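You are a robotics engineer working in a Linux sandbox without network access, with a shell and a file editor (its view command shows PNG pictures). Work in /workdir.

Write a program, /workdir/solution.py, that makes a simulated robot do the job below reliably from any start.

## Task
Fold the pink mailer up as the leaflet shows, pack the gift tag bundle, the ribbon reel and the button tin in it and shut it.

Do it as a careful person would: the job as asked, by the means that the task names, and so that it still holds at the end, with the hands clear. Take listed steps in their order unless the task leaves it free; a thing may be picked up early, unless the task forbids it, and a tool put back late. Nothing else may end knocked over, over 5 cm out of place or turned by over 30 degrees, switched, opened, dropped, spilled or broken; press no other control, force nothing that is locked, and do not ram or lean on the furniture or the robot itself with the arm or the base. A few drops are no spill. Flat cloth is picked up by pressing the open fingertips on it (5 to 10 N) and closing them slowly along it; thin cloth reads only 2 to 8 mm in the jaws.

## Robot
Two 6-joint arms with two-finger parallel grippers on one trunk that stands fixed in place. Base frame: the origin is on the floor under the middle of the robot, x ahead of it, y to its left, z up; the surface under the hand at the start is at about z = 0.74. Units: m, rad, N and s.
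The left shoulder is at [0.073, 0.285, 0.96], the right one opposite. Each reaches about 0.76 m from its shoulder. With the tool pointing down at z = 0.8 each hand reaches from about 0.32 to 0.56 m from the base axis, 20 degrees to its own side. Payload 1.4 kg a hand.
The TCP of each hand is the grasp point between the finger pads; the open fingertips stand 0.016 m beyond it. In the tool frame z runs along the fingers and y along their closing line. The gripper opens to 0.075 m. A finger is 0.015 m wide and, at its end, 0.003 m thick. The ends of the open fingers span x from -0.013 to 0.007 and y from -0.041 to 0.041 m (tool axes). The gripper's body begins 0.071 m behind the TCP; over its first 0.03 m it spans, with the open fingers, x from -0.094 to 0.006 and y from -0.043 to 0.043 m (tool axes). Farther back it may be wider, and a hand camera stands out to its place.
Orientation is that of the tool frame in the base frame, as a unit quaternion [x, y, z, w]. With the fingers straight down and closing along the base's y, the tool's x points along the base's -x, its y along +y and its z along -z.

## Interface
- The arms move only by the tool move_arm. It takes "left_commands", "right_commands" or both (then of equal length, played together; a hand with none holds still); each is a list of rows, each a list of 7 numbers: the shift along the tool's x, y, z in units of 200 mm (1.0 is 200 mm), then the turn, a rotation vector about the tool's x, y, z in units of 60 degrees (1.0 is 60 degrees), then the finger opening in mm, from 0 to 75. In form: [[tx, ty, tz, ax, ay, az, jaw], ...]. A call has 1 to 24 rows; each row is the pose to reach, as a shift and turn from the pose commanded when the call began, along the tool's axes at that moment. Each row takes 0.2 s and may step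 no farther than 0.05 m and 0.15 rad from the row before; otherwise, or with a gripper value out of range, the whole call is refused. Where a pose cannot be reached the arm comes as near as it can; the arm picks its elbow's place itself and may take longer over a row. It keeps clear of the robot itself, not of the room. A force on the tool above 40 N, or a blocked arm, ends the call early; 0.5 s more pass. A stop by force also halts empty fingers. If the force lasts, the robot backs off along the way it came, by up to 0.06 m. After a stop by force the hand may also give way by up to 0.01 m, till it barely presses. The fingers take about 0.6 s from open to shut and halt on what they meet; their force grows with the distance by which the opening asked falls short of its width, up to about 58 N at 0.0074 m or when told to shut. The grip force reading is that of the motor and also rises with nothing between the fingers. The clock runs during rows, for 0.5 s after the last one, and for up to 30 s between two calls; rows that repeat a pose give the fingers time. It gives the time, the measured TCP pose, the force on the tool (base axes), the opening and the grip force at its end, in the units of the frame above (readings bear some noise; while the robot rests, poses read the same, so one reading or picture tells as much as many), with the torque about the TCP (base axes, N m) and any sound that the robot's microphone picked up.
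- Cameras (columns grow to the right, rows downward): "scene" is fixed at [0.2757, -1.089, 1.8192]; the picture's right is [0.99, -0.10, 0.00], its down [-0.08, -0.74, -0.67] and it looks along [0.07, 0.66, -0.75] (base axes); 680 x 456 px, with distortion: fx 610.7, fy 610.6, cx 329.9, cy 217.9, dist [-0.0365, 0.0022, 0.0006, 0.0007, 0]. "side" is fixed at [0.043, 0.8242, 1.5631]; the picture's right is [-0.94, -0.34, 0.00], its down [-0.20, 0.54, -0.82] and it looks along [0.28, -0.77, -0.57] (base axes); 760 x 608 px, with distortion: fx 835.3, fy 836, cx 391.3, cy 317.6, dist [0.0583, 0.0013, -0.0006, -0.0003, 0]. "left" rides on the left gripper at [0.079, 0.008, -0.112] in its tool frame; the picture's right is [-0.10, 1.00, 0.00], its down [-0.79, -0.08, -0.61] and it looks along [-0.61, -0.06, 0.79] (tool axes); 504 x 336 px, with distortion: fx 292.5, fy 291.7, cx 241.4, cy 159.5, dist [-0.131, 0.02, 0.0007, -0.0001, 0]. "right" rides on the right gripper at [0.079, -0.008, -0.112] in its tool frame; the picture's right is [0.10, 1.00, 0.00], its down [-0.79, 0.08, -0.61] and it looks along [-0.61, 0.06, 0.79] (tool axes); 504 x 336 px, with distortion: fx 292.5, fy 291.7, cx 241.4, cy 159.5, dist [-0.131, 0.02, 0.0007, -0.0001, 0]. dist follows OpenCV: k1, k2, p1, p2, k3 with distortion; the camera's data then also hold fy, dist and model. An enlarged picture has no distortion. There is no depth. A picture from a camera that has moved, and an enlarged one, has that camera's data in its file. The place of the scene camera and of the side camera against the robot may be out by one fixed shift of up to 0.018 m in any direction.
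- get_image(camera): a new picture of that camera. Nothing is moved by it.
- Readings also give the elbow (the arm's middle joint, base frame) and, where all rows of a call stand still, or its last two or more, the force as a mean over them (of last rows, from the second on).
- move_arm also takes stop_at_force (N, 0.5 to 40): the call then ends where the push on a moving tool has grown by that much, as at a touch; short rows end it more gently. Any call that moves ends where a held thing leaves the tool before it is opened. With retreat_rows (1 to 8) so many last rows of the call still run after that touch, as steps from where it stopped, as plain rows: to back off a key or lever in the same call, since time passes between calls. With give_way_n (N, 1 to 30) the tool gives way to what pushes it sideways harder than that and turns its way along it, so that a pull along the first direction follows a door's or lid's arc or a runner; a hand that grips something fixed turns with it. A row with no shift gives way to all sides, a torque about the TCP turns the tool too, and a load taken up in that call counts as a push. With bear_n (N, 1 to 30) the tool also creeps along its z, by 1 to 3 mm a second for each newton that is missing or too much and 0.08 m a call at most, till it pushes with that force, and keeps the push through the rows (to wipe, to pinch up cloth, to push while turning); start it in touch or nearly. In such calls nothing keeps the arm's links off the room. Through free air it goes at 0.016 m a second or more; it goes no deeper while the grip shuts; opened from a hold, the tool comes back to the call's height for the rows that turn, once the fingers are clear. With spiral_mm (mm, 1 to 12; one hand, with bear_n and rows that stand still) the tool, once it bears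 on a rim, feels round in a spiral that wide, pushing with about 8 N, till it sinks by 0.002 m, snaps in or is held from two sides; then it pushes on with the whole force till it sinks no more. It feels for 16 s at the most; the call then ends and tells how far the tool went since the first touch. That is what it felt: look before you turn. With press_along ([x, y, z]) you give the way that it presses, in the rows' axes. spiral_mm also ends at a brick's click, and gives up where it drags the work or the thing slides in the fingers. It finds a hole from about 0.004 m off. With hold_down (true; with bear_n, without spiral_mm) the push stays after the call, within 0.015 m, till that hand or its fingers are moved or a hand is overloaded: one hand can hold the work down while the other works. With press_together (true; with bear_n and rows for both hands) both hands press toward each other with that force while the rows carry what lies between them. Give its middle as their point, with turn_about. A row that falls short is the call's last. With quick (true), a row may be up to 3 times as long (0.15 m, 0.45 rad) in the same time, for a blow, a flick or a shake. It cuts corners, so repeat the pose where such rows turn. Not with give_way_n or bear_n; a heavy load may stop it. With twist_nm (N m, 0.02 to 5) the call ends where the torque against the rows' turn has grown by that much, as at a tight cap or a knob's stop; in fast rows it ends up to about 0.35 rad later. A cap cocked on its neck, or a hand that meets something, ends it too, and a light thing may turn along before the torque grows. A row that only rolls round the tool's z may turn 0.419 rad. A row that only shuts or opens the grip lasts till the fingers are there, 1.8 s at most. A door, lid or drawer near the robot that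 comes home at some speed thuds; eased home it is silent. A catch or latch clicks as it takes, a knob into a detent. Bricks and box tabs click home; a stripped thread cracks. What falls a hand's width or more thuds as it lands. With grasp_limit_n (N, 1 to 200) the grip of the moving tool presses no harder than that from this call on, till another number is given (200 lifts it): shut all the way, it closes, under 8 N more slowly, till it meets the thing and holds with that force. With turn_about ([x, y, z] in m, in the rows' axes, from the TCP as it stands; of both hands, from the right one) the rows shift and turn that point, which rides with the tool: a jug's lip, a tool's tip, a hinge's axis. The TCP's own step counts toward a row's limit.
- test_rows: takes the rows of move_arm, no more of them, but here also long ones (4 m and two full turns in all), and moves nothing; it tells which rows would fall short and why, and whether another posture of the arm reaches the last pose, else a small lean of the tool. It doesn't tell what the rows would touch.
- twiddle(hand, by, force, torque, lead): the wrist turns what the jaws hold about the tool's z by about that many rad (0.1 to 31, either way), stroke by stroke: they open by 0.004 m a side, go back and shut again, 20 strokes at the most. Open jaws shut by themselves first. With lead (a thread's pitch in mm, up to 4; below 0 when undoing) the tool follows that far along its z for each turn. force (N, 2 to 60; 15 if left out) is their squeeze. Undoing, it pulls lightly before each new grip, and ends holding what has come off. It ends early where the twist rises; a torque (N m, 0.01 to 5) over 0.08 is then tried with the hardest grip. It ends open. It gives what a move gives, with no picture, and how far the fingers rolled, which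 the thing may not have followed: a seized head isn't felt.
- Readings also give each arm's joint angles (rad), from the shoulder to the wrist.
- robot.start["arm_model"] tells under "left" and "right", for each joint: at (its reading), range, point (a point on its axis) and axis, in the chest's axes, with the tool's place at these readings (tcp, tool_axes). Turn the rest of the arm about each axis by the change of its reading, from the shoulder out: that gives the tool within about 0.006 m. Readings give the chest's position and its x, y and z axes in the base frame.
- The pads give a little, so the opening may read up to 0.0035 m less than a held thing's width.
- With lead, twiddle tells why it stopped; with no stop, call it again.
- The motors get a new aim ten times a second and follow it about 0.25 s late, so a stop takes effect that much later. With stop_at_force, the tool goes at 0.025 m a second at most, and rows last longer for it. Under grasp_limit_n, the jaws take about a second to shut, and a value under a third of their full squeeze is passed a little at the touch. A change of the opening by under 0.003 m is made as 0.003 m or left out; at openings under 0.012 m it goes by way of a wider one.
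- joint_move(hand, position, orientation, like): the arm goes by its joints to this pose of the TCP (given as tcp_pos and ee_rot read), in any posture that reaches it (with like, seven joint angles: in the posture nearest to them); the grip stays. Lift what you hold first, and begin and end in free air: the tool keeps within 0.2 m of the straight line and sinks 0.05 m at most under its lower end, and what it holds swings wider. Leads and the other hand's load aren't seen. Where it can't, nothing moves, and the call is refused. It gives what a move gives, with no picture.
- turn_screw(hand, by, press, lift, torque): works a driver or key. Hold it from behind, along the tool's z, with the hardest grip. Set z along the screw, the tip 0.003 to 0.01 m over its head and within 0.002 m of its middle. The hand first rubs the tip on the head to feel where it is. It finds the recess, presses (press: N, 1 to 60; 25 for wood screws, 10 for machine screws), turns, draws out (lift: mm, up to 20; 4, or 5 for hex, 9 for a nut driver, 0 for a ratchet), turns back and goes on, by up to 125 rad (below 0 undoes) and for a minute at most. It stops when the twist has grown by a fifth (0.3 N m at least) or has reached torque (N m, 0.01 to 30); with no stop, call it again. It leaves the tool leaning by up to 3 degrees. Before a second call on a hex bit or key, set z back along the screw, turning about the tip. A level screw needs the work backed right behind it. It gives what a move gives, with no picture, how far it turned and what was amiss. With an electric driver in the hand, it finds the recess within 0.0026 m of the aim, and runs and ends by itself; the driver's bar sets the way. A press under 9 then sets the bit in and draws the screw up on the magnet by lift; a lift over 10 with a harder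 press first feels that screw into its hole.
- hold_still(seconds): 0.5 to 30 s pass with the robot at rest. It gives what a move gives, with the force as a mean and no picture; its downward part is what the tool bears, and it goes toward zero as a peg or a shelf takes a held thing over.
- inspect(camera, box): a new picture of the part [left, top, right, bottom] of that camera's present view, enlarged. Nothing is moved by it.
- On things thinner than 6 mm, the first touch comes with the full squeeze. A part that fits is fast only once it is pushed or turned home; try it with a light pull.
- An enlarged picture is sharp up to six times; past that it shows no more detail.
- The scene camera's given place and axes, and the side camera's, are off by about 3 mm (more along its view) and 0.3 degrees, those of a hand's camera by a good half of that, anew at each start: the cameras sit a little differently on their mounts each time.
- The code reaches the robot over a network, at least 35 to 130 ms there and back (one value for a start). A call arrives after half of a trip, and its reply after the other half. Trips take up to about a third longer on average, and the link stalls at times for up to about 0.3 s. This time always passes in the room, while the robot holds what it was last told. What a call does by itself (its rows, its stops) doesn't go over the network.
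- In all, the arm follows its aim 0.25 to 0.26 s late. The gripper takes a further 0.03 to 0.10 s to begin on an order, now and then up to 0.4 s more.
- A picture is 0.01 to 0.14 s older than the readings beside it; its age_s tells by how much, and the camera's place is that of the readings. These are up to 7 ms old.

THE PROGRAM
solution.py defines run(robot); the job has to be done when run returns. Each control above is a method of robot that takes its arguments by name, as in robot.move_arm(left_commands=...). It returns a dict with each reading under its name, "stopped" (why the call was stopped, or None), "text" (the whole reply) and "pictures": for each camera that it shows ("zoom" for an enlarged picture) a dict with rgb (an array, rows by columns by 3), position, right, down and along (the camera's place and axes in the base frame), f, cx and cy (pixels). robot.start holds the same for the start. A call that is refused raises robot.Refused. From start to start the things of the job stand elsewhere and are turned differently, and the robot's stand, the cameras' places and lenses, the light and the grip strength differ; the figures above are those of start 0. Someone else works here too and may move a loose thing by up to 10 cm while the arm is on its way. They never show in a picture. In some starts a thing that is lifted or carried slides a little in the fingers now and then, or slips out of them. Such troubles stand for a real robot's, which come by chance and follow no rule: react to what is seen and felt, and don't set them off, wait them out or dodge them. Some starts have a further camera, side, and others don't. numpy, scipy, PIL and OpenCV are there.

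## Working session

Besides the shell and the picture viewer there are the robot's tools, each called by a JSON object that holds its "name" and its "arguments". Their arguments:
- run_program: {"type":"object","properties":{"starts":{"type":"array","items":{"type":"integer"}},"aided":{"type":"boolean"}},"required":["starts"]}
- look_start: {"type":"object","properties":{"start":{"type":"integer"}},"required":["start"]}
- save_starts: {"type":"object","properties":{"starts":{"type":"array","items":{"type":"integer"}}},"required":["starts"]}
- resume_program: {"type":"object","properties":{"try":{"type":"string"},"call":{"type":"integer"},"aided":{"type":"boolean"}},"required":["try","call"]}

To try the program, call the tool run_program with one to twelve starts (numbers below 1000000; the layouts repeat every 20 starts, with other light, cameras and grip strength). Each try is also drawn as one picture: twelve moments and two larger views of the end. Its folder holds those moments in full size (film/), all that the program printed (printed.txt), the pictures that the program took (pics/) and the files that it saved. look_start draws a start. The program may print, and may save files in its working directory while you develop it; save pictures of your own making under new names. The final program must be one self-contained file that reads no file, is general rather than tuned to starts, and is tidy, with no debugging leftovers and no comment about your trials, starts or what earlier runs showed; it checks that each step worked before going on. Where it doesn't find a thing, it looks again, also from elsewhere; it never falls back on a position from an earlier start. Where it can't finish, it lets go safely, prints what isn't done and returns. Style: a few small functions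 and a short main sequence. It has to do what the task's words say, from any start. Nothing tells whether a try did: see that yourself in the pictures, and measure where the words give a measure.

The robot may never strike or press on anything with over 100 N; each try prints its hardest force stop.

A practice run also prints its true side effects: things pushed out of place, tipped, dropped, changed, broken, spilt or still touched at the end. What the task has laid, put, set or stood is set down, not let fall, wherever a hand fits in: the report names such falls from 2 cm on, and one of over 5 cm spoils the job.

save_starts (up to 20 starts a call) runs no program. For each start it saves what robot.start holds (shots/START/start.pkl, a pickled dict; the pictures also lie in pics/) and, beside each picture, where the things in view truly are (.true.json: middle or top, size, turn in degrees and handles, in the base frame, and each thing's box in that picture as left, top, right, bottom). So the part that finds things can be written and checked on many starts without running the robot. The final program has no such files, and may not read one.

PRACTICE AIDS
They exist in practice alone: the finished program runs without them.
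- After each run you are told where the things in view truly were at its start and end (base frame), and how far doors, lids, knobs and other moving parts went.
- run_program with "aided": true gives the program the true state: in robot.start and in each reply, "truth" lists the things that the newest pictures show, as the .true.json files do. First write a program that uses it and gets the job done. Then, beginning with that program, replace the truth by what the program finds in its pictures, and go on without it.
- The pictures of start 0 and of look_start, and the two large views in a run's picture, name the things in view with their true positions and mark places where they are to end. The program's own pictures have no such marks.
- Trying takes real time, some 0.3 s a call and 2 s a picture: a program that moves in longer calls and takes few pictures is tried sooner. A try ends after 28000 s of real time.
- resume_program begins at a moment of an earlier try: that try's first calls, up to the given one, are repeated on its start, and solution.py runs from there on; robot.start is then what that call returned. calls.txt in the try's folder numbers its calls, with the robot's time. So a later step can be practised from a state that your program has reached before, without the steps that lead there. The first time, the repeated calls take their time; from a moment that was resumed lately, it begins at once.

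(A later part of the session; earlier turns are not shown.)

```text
truly, parts that move: pink mailer right inner wall turns from 90 (shut) to 0 (open) degrees: 0 at the start, 0 to 107.1 on the way, 96.6 at the end; pink mailer right wall top turns from 90 (shut) to 0 (open) degrees: -0 at the start, -0 to 99 on the way, 82.5 at the end; pink mailer right back ear turns from 90 (shut) to 0 (open) degrees: 0 at the start, -20.7 to 156.1 on the way, 89.5 at the end; pink mailer right outer wall turns from 90 (shut) to 0 (open) degrees: -0 at the start, -0.3 to 90.5 on the way, 89.5 at the end; pink mailer right lid wing turns from 90 (shut) to 0 (open) degrees: 0 at the start, 0 to 172 on the way, 97.5 at the end; pink mailer right front ear turns from 90 (shut) to 0 (open) degrees: -0 at the start, -50.2 to 159.7 on the way, 89.4 at the end; pink mailer front wall turns from 90 (shut) to 0 (open) degrees: 0 at the start, 0 to 154 on the way, 89 at the end; pink mailer back wall turns from 90 (shut) to 0 (open) degrees: -0 at the start, -0 to 149.8 on the way, 91.4 at the end
done

start 230: the program ran to its end; ended at 905 s after 573 calls; force stops 0; side effects: none; picture: runs/099_start230/film.png
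truly, at the start (base frame, m): pink mailer middle [0.298, -0.041, 0.741], turned -98.0 degrees; gift tag bundle middle [0.481, 0.214, 0.748], turned -106.0 degrees; pink mailer inside top [0.302, -0.042, 0.743], turned -98.0 degrees; ribbon reel middle [0.518, -0.23, 0.748], turned 39.0 degrees; button tin middle [0.461, -0.326, 0.748], turned 74.0 degrees; pink mailer left wall top middle [0.318, 0.107, 0.741], turned to -0.0 degrees (shut 90.0, open 0.0); pink mailer left outer wall middle [0.314, 0.078, 0.741], turned to -0.0 degrees (shut 90.0, open 0.0); pink mailer left inner wall middle [0.322, 0.136, 0.741], turned to -0.0 degrees (shut 90.0, open 0.0); pink mailer right inner wall middle [0.274, -0.219, 0.741], turned to 0.0 degrees (shut 90.0, open 0.0); pink mailer right wall top middle [0.278, -0.19, 0.741], turned to -0.0 degrees (shut 90.0, open 0.0); pink mailer left back ear middle [0.389, 0.06, 0.741], turned to 0.0 degrees (shut 90.0, open 0.0); pink mailer right outer wall middle [0.282, -0.16, 0.741], turned to -0.0 degrees (shut 90.0, open 0.0); pink mailer left front ear middle [0.237, 0.08, 0.741], turned to -0.0 degrees (shut 90.0, open 0.0); pink mailer right back ear middle [0.359, -0.163, 0.741], turned to 0.0 degrees (shut 90.0, open 0.0); pink mailer right front ear middle [0.207, -0.142, 0.741], turned to -0.0 degrees (shut 90.0, open 0.0); pink mailer right lid wing middle [0.438, -0.162, 0.741], turned to 0.0 degrees (shut 90.0, open 0.0)
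truly, at the end (base frame, m): pink mailer middle [0.44, 0.0, 0.741], turned -88.0 degrees; pink mailer inside top [0.444, 0.0, 0.743], turned -88.0 degrees; ribbon reel middle [0.432, 0.046, 0.751], turned 137.0 degrees; pink mailer left wall top middle [0.436, 0.09, 0.794], turned to 93.8 degrees (shut 90.0, open 0.0); pink mailer right wall top middle [0.443, -0.09, 0.794], turned to 93.8 degrees (shut 90.0, open 0.0); pink mailer left outer wall middle [0.436, 0.093, 0.768], turned to 89.5 degrees (shut 90.0, open 0.0); pink mailer right outer wall middle [0.443, -0.094, 0.768], turned to 89.5 degrees (shut 90.0, open 0.0); pink mailer left front ear middle [0.407, 0.089, 0.767], turned to 89.4 degrees (shut 90.0, open 0.0); pink mailer right front ear middle [0.414, -0.092, 0.767], turned to 89.4 degrees (shut 90.0, open 0.0); pink mailer left inner wall middle [0.436, 0.086, 0.768], turned to 85.5 degrees (shut 90.0, open 0.0); pink mailer right inner wall middle [0.443, -0.087, 0.768], turned to 85.4 degrees (shut 90.0, open 0.0); pink mailer left lid wing middle [0.437, 0.079, 0.774], turned to 97.5 degrees (shut 90.0, open 0.0); pink mailer right lid wing middle [0.443, -0.08, 0.774], turned to 97.7 degrees (shut 90.0, open 0.0); pink mailer left back ear middle [0.465, 0.091, 0.766], turned to 89.4 degrees (shut 90.0, open 0.0); pink mailer right back ear middle [0.472, -0.089, 0.766], turned to 89.4 degrees (shut 90.0, open 0.0); pink mailer lid middle [0.44, 0.0, 0.793], turned to 90.8 degrees (shut 90.0, open 0.0)
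truly, parts that move: pink mailer left wall top turns from 90 (shut) to 0 (open) degrees: -0 at the start, -0 to 99.3 on the way, 93.8 at the end; pink mailer left outer wall turns from 90 (shut) to 0 (open) degrees: -0 at the start, -0.1 to 90.5 on the way, 89.5 at the end; pink mailer left inner wall turns from 90 (shut) to 0 (open) degrees: -0 at the start, -0 to 107.3 on the way, 85.5 at the end; pink mailer right inner wall turns from 90 (shut) to 0 (open) degrees: 0 at the start, 0 to 108.6 on the way, 85.4 at the end; pink mailer right wall top turns from 90 (shut) to 0 (open) degrees: -0 at the start, -0 to 98.9 on the way, 93.8 at the end; pink mailer left back ear turns from 90 (shut) to 0 (open) degrees: 0 at the start, -35.8 to 152.3 on the way, 89.4 at the end; pink mailer right outer wall turns from 90 (shut) to 0 (open) degrees: -0 at the start, -0.5 to 90.5 on the way, 89.5 at the end; pink mailer left front ear turns from 90 (shut) to 0 (open) degrees: -0 at the start, -45.2 to 162 on the way, 89.4 at the end
done
```

```bash
cd /workdir/runs; for d in 099_start*; do echo "$d $(grep -c 'NO SIDE' $d/log.txt) $(grep covered $d/log.txt | tail -1 | cut -d' ' -f4-) | $(tail -1 $d/log.txt | cut -c1-100)"; done; grep -H -E "STOP|REFUSED|HEARD" 099_start*/log.txt | grep -v -E "click|lock_tab/roll" | cut -c10-170
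```

```text
099_start211 0 6176 tag(-14 -0 11) reel(-6 46 11) tin(-5 -43 11) |  621 FAILED the lid does not stay shut @ shut/shut t=882 real=2054 tR=90 wR=97 tL=92 wL=96 oR=90 oL=
099_start212 0 6768 tag(-11 1 11) reel(-6 45 11) tin(-3 -42 11) |  553 done t=844 real=1964 tR=84 tL=84 oR=90 oL=90 iR=95 iL=95 wR=98 wL=95 lid=91 front=89 flap=88 ba
099_start213 0 6784 tag(2 1 11) reel(-5 45 11) tin(-3 -45 11) |  539 done t=798 real=1888 tR=94 tL=84 oR=90 oL=90 feL=89 iR=85 iL=95 wR=97 wL=97 lid=91 flap=89 fron
099_start214 1 6840 tag(4 5 11) reel(-4 47 11) tin(-2 -38 11) |  513 done t=837 real=1847 tR=88 tL=85 oR=90 feR=89 oL=90 feL=89 iR=92 iL=94 wR=98 wL=98 beR=89 base=
099_start215 1 6736 tag(7 -1 11) reel(-4 46 11) tin(-4 -43 11) |  550 done t=837 real=1850 tL=81 tR=84 oL=90 oR=90 feL=89 feR=89 iL=98 iR=96 wL=97 wR=97 beL=90 beR=9
099_start216 0 6736 tag(9 2 11) reel(-7 45 11) tin(-6 -41 11) |  599 done t=874 real=2027 tL=85 tR=83 oL=90 oR=90 feL=89 iL=94 iR=96 wL=97 wR=98 lid=91 front=89 fla
099_start217 0 6796 tag(3 -0 11) reel(-5 43 11) tin(-3 -42 11) |  627 done t=880 real=2038 tR=82 tL=84 oR=90 oL=90 feR=89 feL=89 iR=97 iL=96 wR=97 wL=98 lid=91 front
099_start218 1 7164 tag(0 1 11) reel(-6 48 11) tin(-3 -44 11) |  543 done t=856 real=1900 tR=94 tL=82 oR=90 oL=90 feR=89 feL=89 iR=86 iL=98 wR=98 wL=96 beR=89 base=
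099_start219 1 6288 tag(-2 -2 11) reel(-5 44 11) tin(-2 -44 11) |  574 done t=876 real=1943 tL=83 tR=87 oL=90 oR=90 feL=89 feR=89 iL=96 iR=92 wL=98 wR=97 beL=90 lid=9
099_start228 1 6728 tag(-2 2 11) reel(-6 46 11) tin(-3 -43 11) |  519 done t=819 real=1827 tR=84 tL=84 oR=90 feR=89 oL=90 iR=95 feL=89 wR=98 iL=95 beR=89 wL=97 beL=8
099_start229 1 6888 tag(3 -0 11) reel(-6 43 11) tin(-2 -42 11) |  551 done t=861 real=1878 tR=82 tL=83 oR=90 oL=90 feR=89 feL=89 iR=97 iL=96 wR=98 wL=98 beR=90 base=
099_start230 1 6864 tag(4 1 11) reel(-5 44 11) tin(-5 -42 11) |  573 done t=904 real=1936 tL=94 tR=94 oL=90 oR=90 feL=89 feR=89 iL=86 iR=85 wL=98 wR=98 beL=89 beR=8
212/log.txt: 506 STOP let_go/release stopped in row 1 (right hand): the held thing left the tool;
218/log.txt: 399 STOP put_in/carry stopped in row 9 (right hand): the held thing left the tool;
219/log.txt: 120 HEARD flip_front/jaws right hand out of reach, approached as far as the arm can row 1 (row 1: the arm can't take that pose from this posture; sh
230/log.txt: 176 HEARD fold_front/bend the right forearm leant on something, up to 4 N 
```

```bash
cd /workdir; ls runs | tail -15; cat runs/099_start211/log.txt | tail -120
```

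```text
096_start206
097_start206
098_start206
099_start211
099_start212
099_start213
099_start214
099_start215
099_start216
099_start217
099_start218
099_start219
099_start228
099_start229
099_start230
 346 thing sight reel 0.93 (518.0 -433.0 0.0) (521.0 -421.0 140) z8
 352 ~put_in:1598 R (-9 40 79) e(1 0 -1) F(-1 -11 -0) w48.8
 353 ~put_in:1598 R (-6 66 24) e(-2 -2 -3) F(-2 -12 1) w49.0
 354 ~put_in:1598 R (-3 66 27) e(1 -2 -0) F(-1 -2 -3) w49.0
 355 ~put_in:1598 R (-5 70 28) e(-1 2 1) F(1 0 -2) w49.0
 356 ~put_in:1600 R (-4 58 11) e(-2 5 3) F(0 11 -0) w49.0
 357 ~put_in:1600 R (-3 57 11) e(-1 4 3) F(0 12 -1) w49.0
 358 ~put_in:1600 R (-3 56 9) e(-1 3 1) F(-3 -5 3) w49.0
 359 ~put_in:1605 R (-4 48 10) e(-1 1 1) F(-1 -8 1) w49.0
 360 ~put_in:1605 R (-4 49 10) e(-1 1 1) F(-1 -1 -0) w56.0
 362 ~put_in:1606 R (68 -214 78) e(-2 -1 -2) F(-5 -4 -0) w56.0
 367 look stow/look (426.2 6.2 -39.7) moved(-3.4 -3.2 0.5) err(0.1 -0.2 -0.4)
 369 covered 4420 tag(-14 -1 11) reel(-6 45 11) tin(111 -326 8)
 370 CK ck4_370 stow t=572
 375 thing find tin 0.94 (306.0 -315.0 0.0) (308.0 -310.0 10) z8
 377 thing sight tin 0.91 (312.0 -321.0 0.0) (308.0 -310.0 10) z8
 382 ~put_in:1598 R (-9 -39 79) e(1 1 -1) F(-1 -7 1) w47.3
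 383 ~put_in:1598 R (-3 -65 25) e(1 3 -2) F(1 7 -4) w47.3
 384 ~put_in:1598 R (-4 -67 27) e(-0 1 0) F(-0 6 -5) w47.3
 385 ~put_in:1600 R (-2 -49 10) e(-0 1 0) F(-1 -7 2) w47.3
 386 ~put_in:1605 R (-2 -41 10) e(1 -0 0) F(0 -1 0) w47.3
 387 ~put_in:1605 R (-2 -41 10) e(0 0 0) F(0 -1 0) w54.2
 388 ~put_in:1606 R (68 -199 80) e(-2 -2 -0) F(-5 -4 -0) w54.2
 393 look stow/look (416.2 -5.6 -38.5) moved(-0.1 -7.4 1.2) err(0.1 -0.0 -0.2)
 395 covered 6176 tag(-14 -0 11) reel(-6 46 11) tin(-5 -43 11)
 397 CK ck5_397 fold the wings t=614
 401 look hold/look (416.4 -5.9 -38.5) err(0.5 -0.1 -0.2) front=89/? back=89/?
 404 pinched fold/hold R (-51 -40 27) e(1 2 1) F(1 1 1) w2.2
 412 look hold/look (440.3 1.2 0.3) err(0.1 1.8 0.7) back=89/90
 412 CK ck5_412 fold_wing t=625
 415 pinched fold_wing/start_wing L (55 107 109) e(-0 1 -1) F(-6 0 -0) w2.0
 429 look fold_wing/look (437.4 2.1 0.4) err(0.3 1.7 -0.2) lid=0/-2 wL=99/98
 436 look hold/look (437.0 -0.0 0.5) err(-0.2 -0.4 -0.1) front=90/? back=88/?
 439 pinched fold/hold L (-50 40 29) e(2 -2 2) F(-2 1 2) w2.5
 447 look hold/look (439.5 -1.8 -0.6) err(0.3 -0.2 -0.2) back=89/89
 447 CK ck5_447 fold_wing t=671
 450 pinched fold_wing/start_wing R (55 -107 111) e(1 -1 0) F(-0 -0 -0) w2.0
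 463 look fold_wing/look (440.6 -1.6 0.2) err(0.4 -0.9 0.5) lid=0/-2 wR=95/98
 463 CK ck6_463 shut the lid t=699
 467 pinched shut/start_flap R (58 -40 174) e(2 0 -2) F(-2 0 -1) w2.0
 472 CK ck6_472 start_lid t=718
 473 ~start_lid:1362 R (60 -21 187) e(7 4 -1) F(-11 -6 -4) w35.0
 474 ~start_lid:1362 R (31 -28 131) e(-5 -3 -0) F(-1 -1 7) w29.0
 475 ~start_lid:1362 R (35 -26 116) e(-1 -1 5) F(-0 -0 5) w29.5
 476 ~start_lid:1362 R (36 -25 114) e(-0 0 3) F(-1 -1 5) w29.5
 477 ~start_lid:1363 L (-51 46 26) e(1 2 0) F(2 -0 1) w21.5
 478 ~start_lid:1363 L (-51 69 105) e(1 -1 3) F(-1 -2 -3) w21.5
 481 ~start_lid:1365 R (-4 -27 67) e(-0 -2 -1) F(3 2 5) w29.5
 482 ~start_lid:1366 R (16 -25 96) e(5 0 2) F(-4 -3 0) w29.7
 483 ~start_lid:1367 R (1 -24 87) e(2 1 -1) F(7 5 -1) w65.8
 484 ~start_lid:1368 R (-32 -55 137) e(-1 2 2) F(4 4 -2) w65.8
 489 look start_lid/look (438.9 -2.9 2.9) moved(-2.2 -1.7 2.5) err(-0.2 -0.3 0.3) lid=33/31 flap=85/87
 489 CK ck6_489 lower_lid t=745
 490 ~lower_lid:1384 R (-9 -26 138) e(-1 -1 -3) F(0 0 2) w47.8
 491 ~lower_lid:1385 R (-4 -22 140) e(4 3 -1) F(-0 -1 -5) w47.8
 492 ~lower_lid:1385 R (-9 -25 140) e(-1 -0 -1) F(10 4 -0) w47.8
 493 ~lower_lid:1386 R (-12 -27 113) e(-1 -0 -4) F(0 0 3) w45.0
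 494 ~lower_lid:1387 R (-15 -28 100) e(-12 -1 -3) F(6 3 2) w34.0
 495 ~lower_lid:1388 R (-19 -28 83) e(-5 -1 -3) F(4 3 1) w33.3
 496 ~lower_lid:1389 R (-22 -27 66) e(-5 -1 -6) F(-1 0 6) w33.5
 497 ~lower_lid:1391 R (-26 -26 72) e(6 -1 -3) F(-6 -1 2) w35.7
 498 ~lower_lid:1393 R (-35 -26 66) e(3 -1 10) F(2 -1 16) w41.5
 499 ~lower_lid:1394 R (-37 -28 63) e(1 -3 6) F(1 -2 26) w41.5
 500 ~lower_lid:1395 R (-35 -26 160) e(3 -1 3) F(0 -0 -4) w41.8
 505 look see_lid/look (440.2 -4.1 0.1) moved(1.2 -1.3 -2.8) err(1.0 -0.5 0.5) lid=48/48 flap=86/86
 513 look see_lid/look (439.6 -4.0 0.2) err(0.4 -0.4 0.5) lid=49/48 flap=89/86
 515 snap see_lid 48 lid=48 flap=86 wL=97 wR=98 (-0.4 0.4 -0.5)
 515 CK ck6_515 lower_lid t=774
 516 ~lower_lid:1384 R (-18 -25 106) e(-1 0 -5) F(-0 -0 2) w63.8
 517 ~lower_lid:1385 R (-19 -25 110) e(-2 0 -2) F(1 -0 -4) w63.8
 518 ~lower_lid:1385 R (-15 -24 112) e(2 1 1) F(3 2 -2) w63.8
 519 ~lower_lid:1386 R (-18 -25 90) e(0 1 0) F(-0 0 5) w64.0
 520 ~lower_lid:1387 R (-18 -29 77) e(-9 -2 -5) F(6 4 0) w42.0
 521 ~lower_lid:1388 R (-25 -31 73) e(-9 -5 -9) F(5 4 -0) w33.0
 522 ~lower_lid:1389 R (-20 -28 69) e(-1 -1 -1) F(1 -0 6) w33.3
 523 ~lower_lid:1391 R (-26 -26 70) e(8 -1 -4) F(-7 -3 1) w36.5
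 524 ~lower_lid:1393 R (-36 -25 67) e(4 -0 12) F(-0 -1 18) w42.3
 525 ~lower_lid:1394 R (-38 -27 63) e(2 -2 8) F(-2 -3 25) w42.0
 526 ~lower_lid:1395 R (-37 -26 158) e(3 -1 3) F(-0 -0 -4) w42.5
 531 look see_lid/look (448.8 -7.7 -2.5) moved(9.2 -3.7 -2.6) err(0.7 -0.0 -0.1) lid=95/50 flap=81/86
 539 look see_lid/look (448.8 -7.5 -2.4) err(0.7 0.2 -0.1) lid=51/50 flap=87/86
 541 snap see_lid 51 lid=50 flap=86 wL=97 wR=97 (-0.6 -0.2 0.1)
 541 CK ck6_541 lower_lid t=802
 542 ~lower_lid:1384 R (-21 -27 105) e(-4 -2 -3) F(1 0 2) w68.0
 543 ~lower_lid:1385 R (-13 -22 109) e(3 3 1) F(-1 -1 -4) w68.0
 544 ~lower_lid:1385 R (-15 -26 109) e(1 -1 0) F(-2 0 -2) w68.0
 545 ~lower_lid:1386 R (-15 -25 85) e(1 1 -1) F(-5 -3 3) w68.0
 546 ~lower_lid:1387 R (-14 -26 76) e(-6 0 -2) F(5 4 0) w44.7
 547 ~lower_lid:1388 R (-24 -31 71) e(-8 -4 -9) F(6 4 0) w34.0
 548 ~lower_lid:1389 R (-22 -29 68) e(-4 -2 -3) F(-1 -1 7) w34.0
 549 ~lower_lid:1391 R (-33 -27 70) e(0 -2 -5) F(-7 -3 2) w37.0
 550 ~lower_lid:1393 R (-35 -25 67) e(4 -0 11) F(0 -2 16) w42.8
 551 ~lower_lid:1394 R (-37 -27 64) e(2 -2 8) F(-2 -2 23) w42.8
 552 ~lower_lid:1395 R (-36 -24 157) e(2 1 1) F(1 -1 -4) w43.0
 565 look see_lid/look (457.2 -10.1 -2.9) moved(8.5 -2.2 -0.5) err(1.1 -0.3 0.4) lid=69/68 flap=101/103
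 571 snap see_lid 72 lid=68 flap=103 wL=97 wR=97 (-1.1 0.3 -0.4)
 572 ~press_lid:1400 R (-37 1 105) e(-5 1 -5) F(1 0 4) w0.0
 573 ~press_lid:1401 R (-37 -1 68) e(-5 -1 12) F(-0 2 17) w0.0
 574 ~press_lid:1402 R (-41 -4 61) e(-9 -4 5) F(-1 -1 29) w0.0
 575 ~press_lid:1403 R (-31 1 133) e(1 1 3) F(-1 0 -3) w0.0
 580 look see_lid/look (457.7 -9.0 -3.0) err(0.6 0.8 0.4) lid=52/51 flap=88/86
 588 look see_lid/look (457.5 -9.3 -3.0) err(0.3 0.4 0.4) lid=52/51 flap=88/86
 590 snap see_lid 52 lid=51 flap=86 wL=97 wR=97 (-0.3 -0.4 -0.4)
 590 CK ck6_590 lower_lid t=848
 591 ~lower_lid:1384 R (-16 -27 104) e(-1 -2 -3) F(0 0 2) w69.5
 592 ~lower_lid:1385 R (-7 -18 110) e(8 7 3) F(-0 -0 -2) w69.5
 593 ~lower_lid:1385 R (-14 -24 107) e(1 1 -0) F(8 4 -1) w69.5
 594 ~lower_lid:1386 R (-15 -25 82) e(-0 2 -2) F(-8 -4 2) w69.5
 595 ~lower_lid:1387 R (-18 -27 74) e(-11 -0 -4) F(6 4 3) w45.5
 596 ~lower_lid:1388 R (-22 -32 71) e(-7 -5 -8) F(5 4 -0) w34.3
 597 ~lower_lid:1389 R (-25 -31 64) e(-7 -5 -7) F(-0 -1 6) w34.5
 598 ~lower_lid:1391 R (-26 -26 73) e(6 -1 -3) F(-6 -3 1) w34.8
 599 ~lower_lid:1393 R (-35 -25 63) e(3 -0 6) F(3 -1 15) w41.5
 600 ~lower_lid:1394 R (-37 -26 60) e(2 -1 3) F(1 0 22) w41.5
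 601 ~lower_lid:1395 R (-37 -24 158) e(1 1 1) F(0 -0 -4) w41.8
 606 look see_lid/look (467.7 -16.6 -2.8) moved(10.7 -6.7 0.2) err(-0.3 -0.8 0.6) lid=55/52 flap=66/68
 614 look see_lid/look (467.9 -16.3 -2.8) err(-0.1 -0.5 0.6) lid=53/52 flap=67/68
 616 snap see_lid 53 lid=52 flap=68 wL=96 wR=97 (0.1 0.5 -0.6)
 619 snap end lid=52 flap=68 wL=96 wR=97 base=0 (0.1 0.5 -0.6)
 621 FAILED the lid does not stay shut @ shut/shut t=882 real=2054 tR=90 wR=97 tL=92 wL=96 oR=90 oL=90 iR=89 iL=88 flap=68 lid=52 front=91 back=91 base=0
```

```bash
cd /workdir/dev; wc -l *.py; cat main.py
```

```text
    14 bench.py
    31 box.py
   136 cal.py
   323 core.py
   146 dbg.py
    84 dry.py
    17 e1.py
     7 ed.py
    89 geo.py
   102 items.py
   635 job.py
     8 last.py
     8 lay.py
    79 lib0.py
    10 lk.py
     5 lkl.py
   241 main.py
    14 mont.py
    15 off.py
    11 pics.py
    14 plot.py
    19 t1.py
    22 t2.py
    19 t3.py
   206 vis.py
    48 vis0.py
     9 x1.py
     1 x2.py
     8 x3.py
    28 x4.py
     5 x5.py
    17 x6.py
     6 x7.py
  2377 total


class Job(Lid):
    """Making room, packing, and the order of the steps."""

    # The tool's lean at the end of the arm's reach, and by how much the jaws may then have to turn a thing.
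    STRETCHED = (45, 40)

    def find(self, *names):
        """Finds these things, if need be from several places, and notes any other loose one that shows."""
        self.step_aside(*self.rig.arms)
        missing, cams = list(self.loose), []
        for least, *view in ((0.78, 0.5, 80), (0.78, 0.18), (0.75, 0.45), (0.72, 0.25, 80), (0.68, 0.56, 60), (0.64, 0.3)):
            cams += self.eyes.around()
            found = {name: find_thing(cams, name, (self.foot / 2 + 0.08, 0, TABLE), (self.foot / 2 - 0.08, 0.7), least) for name in missing}
            self.loose.update({name: T for name, T in found.items() if T is not None})
            missing = [name for name in names if name in missing and found[name] is None]
            if not missing:
                return
            self.hover(*view)
        raise Failed('the %s is not in sight' % missing[0])

    def sight(self, arm, name, T, G, jaw):
        """Brings the hand to short of the pose G; gives the place of the thing at T as that hand sees it, or None if it has gone."""
        for _ in range(3):
            short = lifted(G @ pose([0, 0, -0.04]), 0.025)
            self.rig.move({arm: [lifted(short, 0.06), short]}, jaw={arm: jaw}, free=True)
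            seen = find_thing([self.eyes.hand(arm)], name, T[:3, 3], (0.03, 0.03))
            if seen is None or gap(seen, T)[0] < 0.02:
                return seen
            G, T = pose((seen - T)[:3, 3]) @ G, seen
        return None

    def shove(self, arm, name, T, target):
        """Slides a thing over the table under the shut fingertips."""
        def over(p, z):
            return easy(arm, np.r_[p[:2], TABLE + TALL + z], -85 * arm.sign)
        rig = self.rig
        T = self.sight(arm, name, T, over(T[:3, 3], 0.01), 60)
        if T is not None:
            way = unit(np.r_[target - T[:2, 3], 0])
            p = T[:3, 3] - 0.004 * way
            rig.move({arm: over(p, 0.02)}, jaw={arm: 0}, wait=2)
            rig.settle([arm], 0.003, 2)
            rig.move({arm: over(p, 0)}, step=0.008)
            rig.move({arm: over(p, 0)}, push={arm: -6 * Z})
            rig.move({arm: [over(s, 0) for s in np.linspace(p[:2], target, 6)[1:]]}, push={arm: 2 * way - 6 * Z}, step=0.02)
            rig.move({arm: [lifted(arm.tip(), z) for z in (0, 0.015, 0.1)]}, step=0.02)

    def loosen(self, arm, opening):
        """Takes the load off a hand, then opens it."""
        self.rig.move({arm: arm.tip()})
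        self.rig.jaws(arm, opening, grasp_limit_n=200)

    def set_down(self, arm, way, G):
        """Carries what the hand holds along a way and sets it down on the table at the pose G."""
        if self.rig.move({arm: [*way, lifted(G, 0.015)]}, step=0.02, carry=True):
            self.rig.move({arm: G}, step=0.006)
        self.loosen(arm, 70)
        self.rig.move({arm: [lifted(arm.goal, z) for z in (0.03, 0.1)]})

    def put_aside(self, arm, name, y=0.33):
        """Brings a thing to a free spot within easy reach, so far to the arm's side; a far thing goes between the fingers."""
        T = self.loose[name]
        others = [P[:2, 3] for n, P in self.loose.items() if n != name]
        far = np.linalg.norm((T[:3, 3] - arm.points[0])[:2]) > 0.56 and self.grasp(arm, name, T, *self.STRETCHED) is not None

        def room(spot):
            way = np.linspace(T[:2, 3], spot, 8)[2:]
            return min([0.085] + [np.linalg.norm(way - p, axis=1).min() for p in others]) - 0.05 * np.linalg.norm(spot - T[:2, 3])
        first, last = (0.42, 0.48) if far else (0.37, 0.48) if name == TAGS else (0.3, 0.52)
        target = max((np.array([x, y * arm.sign]) for x in np.linspace(max(self.foot - 0.355, first), last, 9)), key=room)
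        if not far:
            self.shove(arm, name, T, target)
        elif self.pick(arm, name, *self.STRETCHED):
            self.set_down(arm, [lifted(arm.goal, 0.015)], pose([*target, TABLE + 0.004], rot(-Y, self.STRETCHED[0]) @ DOWN))

    def make_room(self):
        """Slides the things that lie where the folding goes on to the sides."""
        def clear():
            self.find(*THINGS)
            inside[:] = [name for name, T in self.loose.items()
                         if abs(T[1, 3]) < np.interp(T[0, 3] - self.station, (-0.16, -0.12, 0.16, 0.2), (0.26, 0.3, 0.3, 0.25))]
            return not inside

        def move_outermost():
            name = max(inside, key=lambda name: abs(self.loose[name][1, 3]))
            self.put_aside(self.left if self.loose[name][1, 3] > 0 else self.right, name)
        inside = []
        self.until(clear, move_outermost, 'there is no room to fold', tries=7)

    def align_cameras(self):
        """Sets the fixed cameras right by the blank, moving the arms on while they hide it."""
        hidden = list(self.eyes.fixed)
        for y in (0.16, 0.55, 0.3):
            if hidden:
                self.hover(y)
                hidden = self.eyes.align(self.B, hidden)

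    def lay_out(self):
        """Finds the blank, learns how arms and cameras truly stand, and lays the blank before the robot."""
        self.step_aside(*self.rig.arms)
        self.B = self.eyes.survey(find_mailer(self.eyes.around(), {}), [((-40, 110, 130), -20, 10, 0), ((0, 110, 80), -70, 20, 0), ((-30, 110, 90), 0, 0, 40)])
        self.align_cameras()
        self.foot = find_leaflet(self.eyes.around())
        self.station = np.interp(self.foot, (0.55, 0.62, 0.72, 0.8), (0.4, 0.42, 0.42, 0.46))
        self.askew = 48 * (self.foot < 0.635)
        self.loose = dict.fromkeys(THINGS)
        self.make_room()
        self.lay(-3)
        self.B = self.eyes.survey(self.B, [((-30, 110, 80), 0, 0, 40), ((-40, 120, 70), 35, 0, 0), ((40, 110, 50), 0, 35, 0),
                                           ((-60, 100, 70), -90, 5, 15), ((-20, 150, 100), 0, 10, 0), ((0, 100, 40), -40, 40, 0)])
        self.align_cameras()
        self.stand_by(*self.rig.arms)

    def grasp(self, arm, name, T, lean, slack=0):
        """The best tool pose to take a thing by, or None if there is none."""
        options = []
        turns = [(heading(T) + end + d, abs(d)) for end in (0, 180) for d in np.arange(-slack, slack + 1, 10)]
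        for yaw, skew in turns if name == TAGS else [(-arm.sign * yaw, 0) for yaw in range(-45, 136, 15)]:
            G = pose(T[:3, 3], rot(Z, yaw)) @ pose([0, 0, 0.004], rot(-Y, lean) @ DOWN)
            q, (off, askew) = arm.solve(lifted(G, 0.04), arm.rest)
            ease = np.r_[q - arm.range[:, 0], arm.range[:, 1] - q, q[2] - 0.45, 0.5].min()
            fingers = app(G, [[0, y, 0] for y in (-0.04, 0.04)])
            room = min([np.linalg.norm(fingers - P[:3, 3], axis=1).min() for n, P in self.loose.items() if n != name] + [0.05])
            body = app(G, [[0.09, 0, -0.14], [-0.098, 0, -0.073], [-0.044, 0, -0.19], [0, 0.05, -0.03], [0, -0.05, -0.03]])
            clear = self.angles['front'] < 45 or (np.abs(app(inv(self.B), body)[:, :2]) > [0.09, 0.15]).any(1).all()
            if off < 0.001 and askew < 0.03 and ease > 0.17 and room > 0.036 and clear and body[:, 0].min() > 0.19:
                options.append((ease + 20 * room - 0.001 * abs(heading(G @ pose(R=DOWN))) - 0.008 * skew, G))
        return max(options, key=lambda o: o[0])[1] if options else None

    def pick(self, arm, name, *how):
        """Takes a thing off the table. True if the hand holds it."""
        rig, T, width = self.rig, self.loose[name], THINGS[name][0]
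        T = self.sight(arm, name, T, self.grasp(arm, name, T, *how), 72)
        G = None if T is None else self.grasp(arm, name, T, *how)
        if G is not None:
            rig.move({arm: lifted(G, 0.03)})
            rig.settle([arm], 0.002, 2)
            rig.move({arm: G}, step=0.008)
            rig.jaws(arm, width + 12)
            rig.jaws(arm, 0, 4, grasp_limit_n=18)
            if abs(arm.width - width + 1.5) < 4:
                return True
            rig.jaws(arm, 72, grasp_limit_n=200)
        rig.move({arm: [lifted(arm.goal, z) for z in (0.02, 0.08)]})
        return False

    def put_in(self, arm, name, side, yaw, lean):
        """Carries a thing round the open lid and sets it down in the tray's middle, or a finger's width from the side wall that it has touched."""
        def place(u, v, z, mirror=side * arm.sign):
            return self.at(arm, (u, v * mirror, z), yaw, lean * (yaw == 0), lean * (yaw != 0))

        def carry(path, step, settle=2):
            held = rig.move({arm: path}, step=step, carry=True) and arm.width > width - 8
            rig.settle([arm], 0.002, settle * held)
            return held

        def back(spared=0):
            passed = np.argmin([gap(T, arm.goal)[0] for T in (home, *way)])
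            return [lifted(arm.goal, 0.018), *way[:max(0, passed - spared)][::-1]]
        rig, width, home, floor = self.rig, THINGS[name][0], arm.goal, 1000 * (arm.tip()[2, 3] - TABLE + CARD)
        way = [place(-30 if name == TAGS else u, v, 80, 1) for u, v in ((70, 205), (10, 178), (-15, 135))] + [place(-10, 40, 80), place(-7, 40, 45)]
        try:
            if carry([lifted(home, 0.015), lifted(home, 0.04), *way[:4]], 0.025) and carry([way[4], place(-5, 45, 29), place(-4, 68, 27)], 0.006):
                v = 1000 * abs(app(inv(self.B), arm.tip()[:3, 3])[1]) - 17
                carry([place(-3, v + 6, floor + 9), place(-2, v, floor + 1.5)], 0.005)
                self.B = self.B @ pose(0.008 * side * Y)
        except Halted:
            self.set_down(arm, [*back(1), lifted(home, 0.04)], home)
            raise
        self.loosen(arm, width + 6)
        rig.move({arm: back()}, step=0.015)

    def in_tray(self):
        """Looks into the tray from above. True if one more thing lies in it than before."""
        arm, before = self.left if heading(self.B) > 0 else self.right, self.filled
        over = [self.at(arm, (-26, v, 115), 90, 12, 6) for v in (190, 60)]
        self.rig.move({arm: over}, jaw={arm: 75}, free=True)
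        self.filled = covered(self.eyes.hand(arm), self.B)
        self.rig.move({arm: over[0]}, free=True)
        return 400 < self.filled - before < 3600

    def park(self, turn, aside=0):
        """Leaves the mailer standing turned so, and far enough ahead that nothing is carried past the table's edge."""
        x = np.clip(self.foot - 0.235, self.station, 0.485)
        if max(np.divide(gap(self.B, pose([x, aside, TABLE], rot(Z, turn))), (0.025, 0.2))) > 1:
            self.hold(self.left if (turn or heading(self.B)) > 0 else self.right, x - self.station, turn, aside)
            self.let_go()
            self.look()
            self.step_aside(*self.rig.arms)

    def stow(self, name, side):
        """Packs a thing, or first brings it to where it can be taken. The mailer is turned so that the wrist stays clear of the open lid."""
        yaw, lean = (0, 33) if name == TAGS else (90, 23)
        self.taken = False
        self.find(name)
        T = self.loose[name]
        arm = self.left if T[1, 3] > self.B[1, 3] else self.right
        near = T[1, 3] * arm.sign < 0.23
        self.park(*(0, -0.13 * arm.sign) if near else (40 * (-arm.sign if name == TAGS else arm.sign), 0))
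        if near or self.grasp(arm, name, T, lean) is None:
            self.put_aside(arm, name, 0.26 if abs(T[1, 3]) > 0.3 else 0.33)
        elif self.pick(arm, name, lean):
            self.taken = True
            self.put_in(arm, name, side, yaw, lean)
            self.stand_by(*self.rig.arms, off=240)
            self.look()

    def pack(self):
        self.park(-40)
        self.filled = 0
        for name, side in zip(THINGS, (0, 1, -1)):
            self.taken = False
            self.until(lambda: self.taken and self.in_tray(), lambda: self.stow(name, side), 'the %s does not get into the mailer' % name, tries=8)
            del self.loose[name]
        self.stand_by(*self.rig.arms)

    def steps(self):
        return [('lay the blank out', self.lay_out), ('fold the front and back walls', self.fold_walls), ('fold the ears', self.fold_ears),
                ('fold the side walls', self.fold_sides), ('pack the things', self.pack), ('fold the wings', self.fold_wings), ('shut the lid', self.shut)]

    def withdraw(self):
        """Opens both hands and lifts them clear."""
        for arm in self.rig.arms:
            try:
                self.back_off(arm)
            except (Failed, self.rig.robot.Refused):
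                pass


def run(robot):
    job = Job(robot)
    steps = job.steps()
    try:
        while steps:
            steps[0][1]()
            del steps[0]
    except (Failed, robot.Refused) as trouble:
        job.withdraw()
        print('Stopped: %s. Not done: %s.' % (trouble, ', '.join(name for name, _ in steps)))
```

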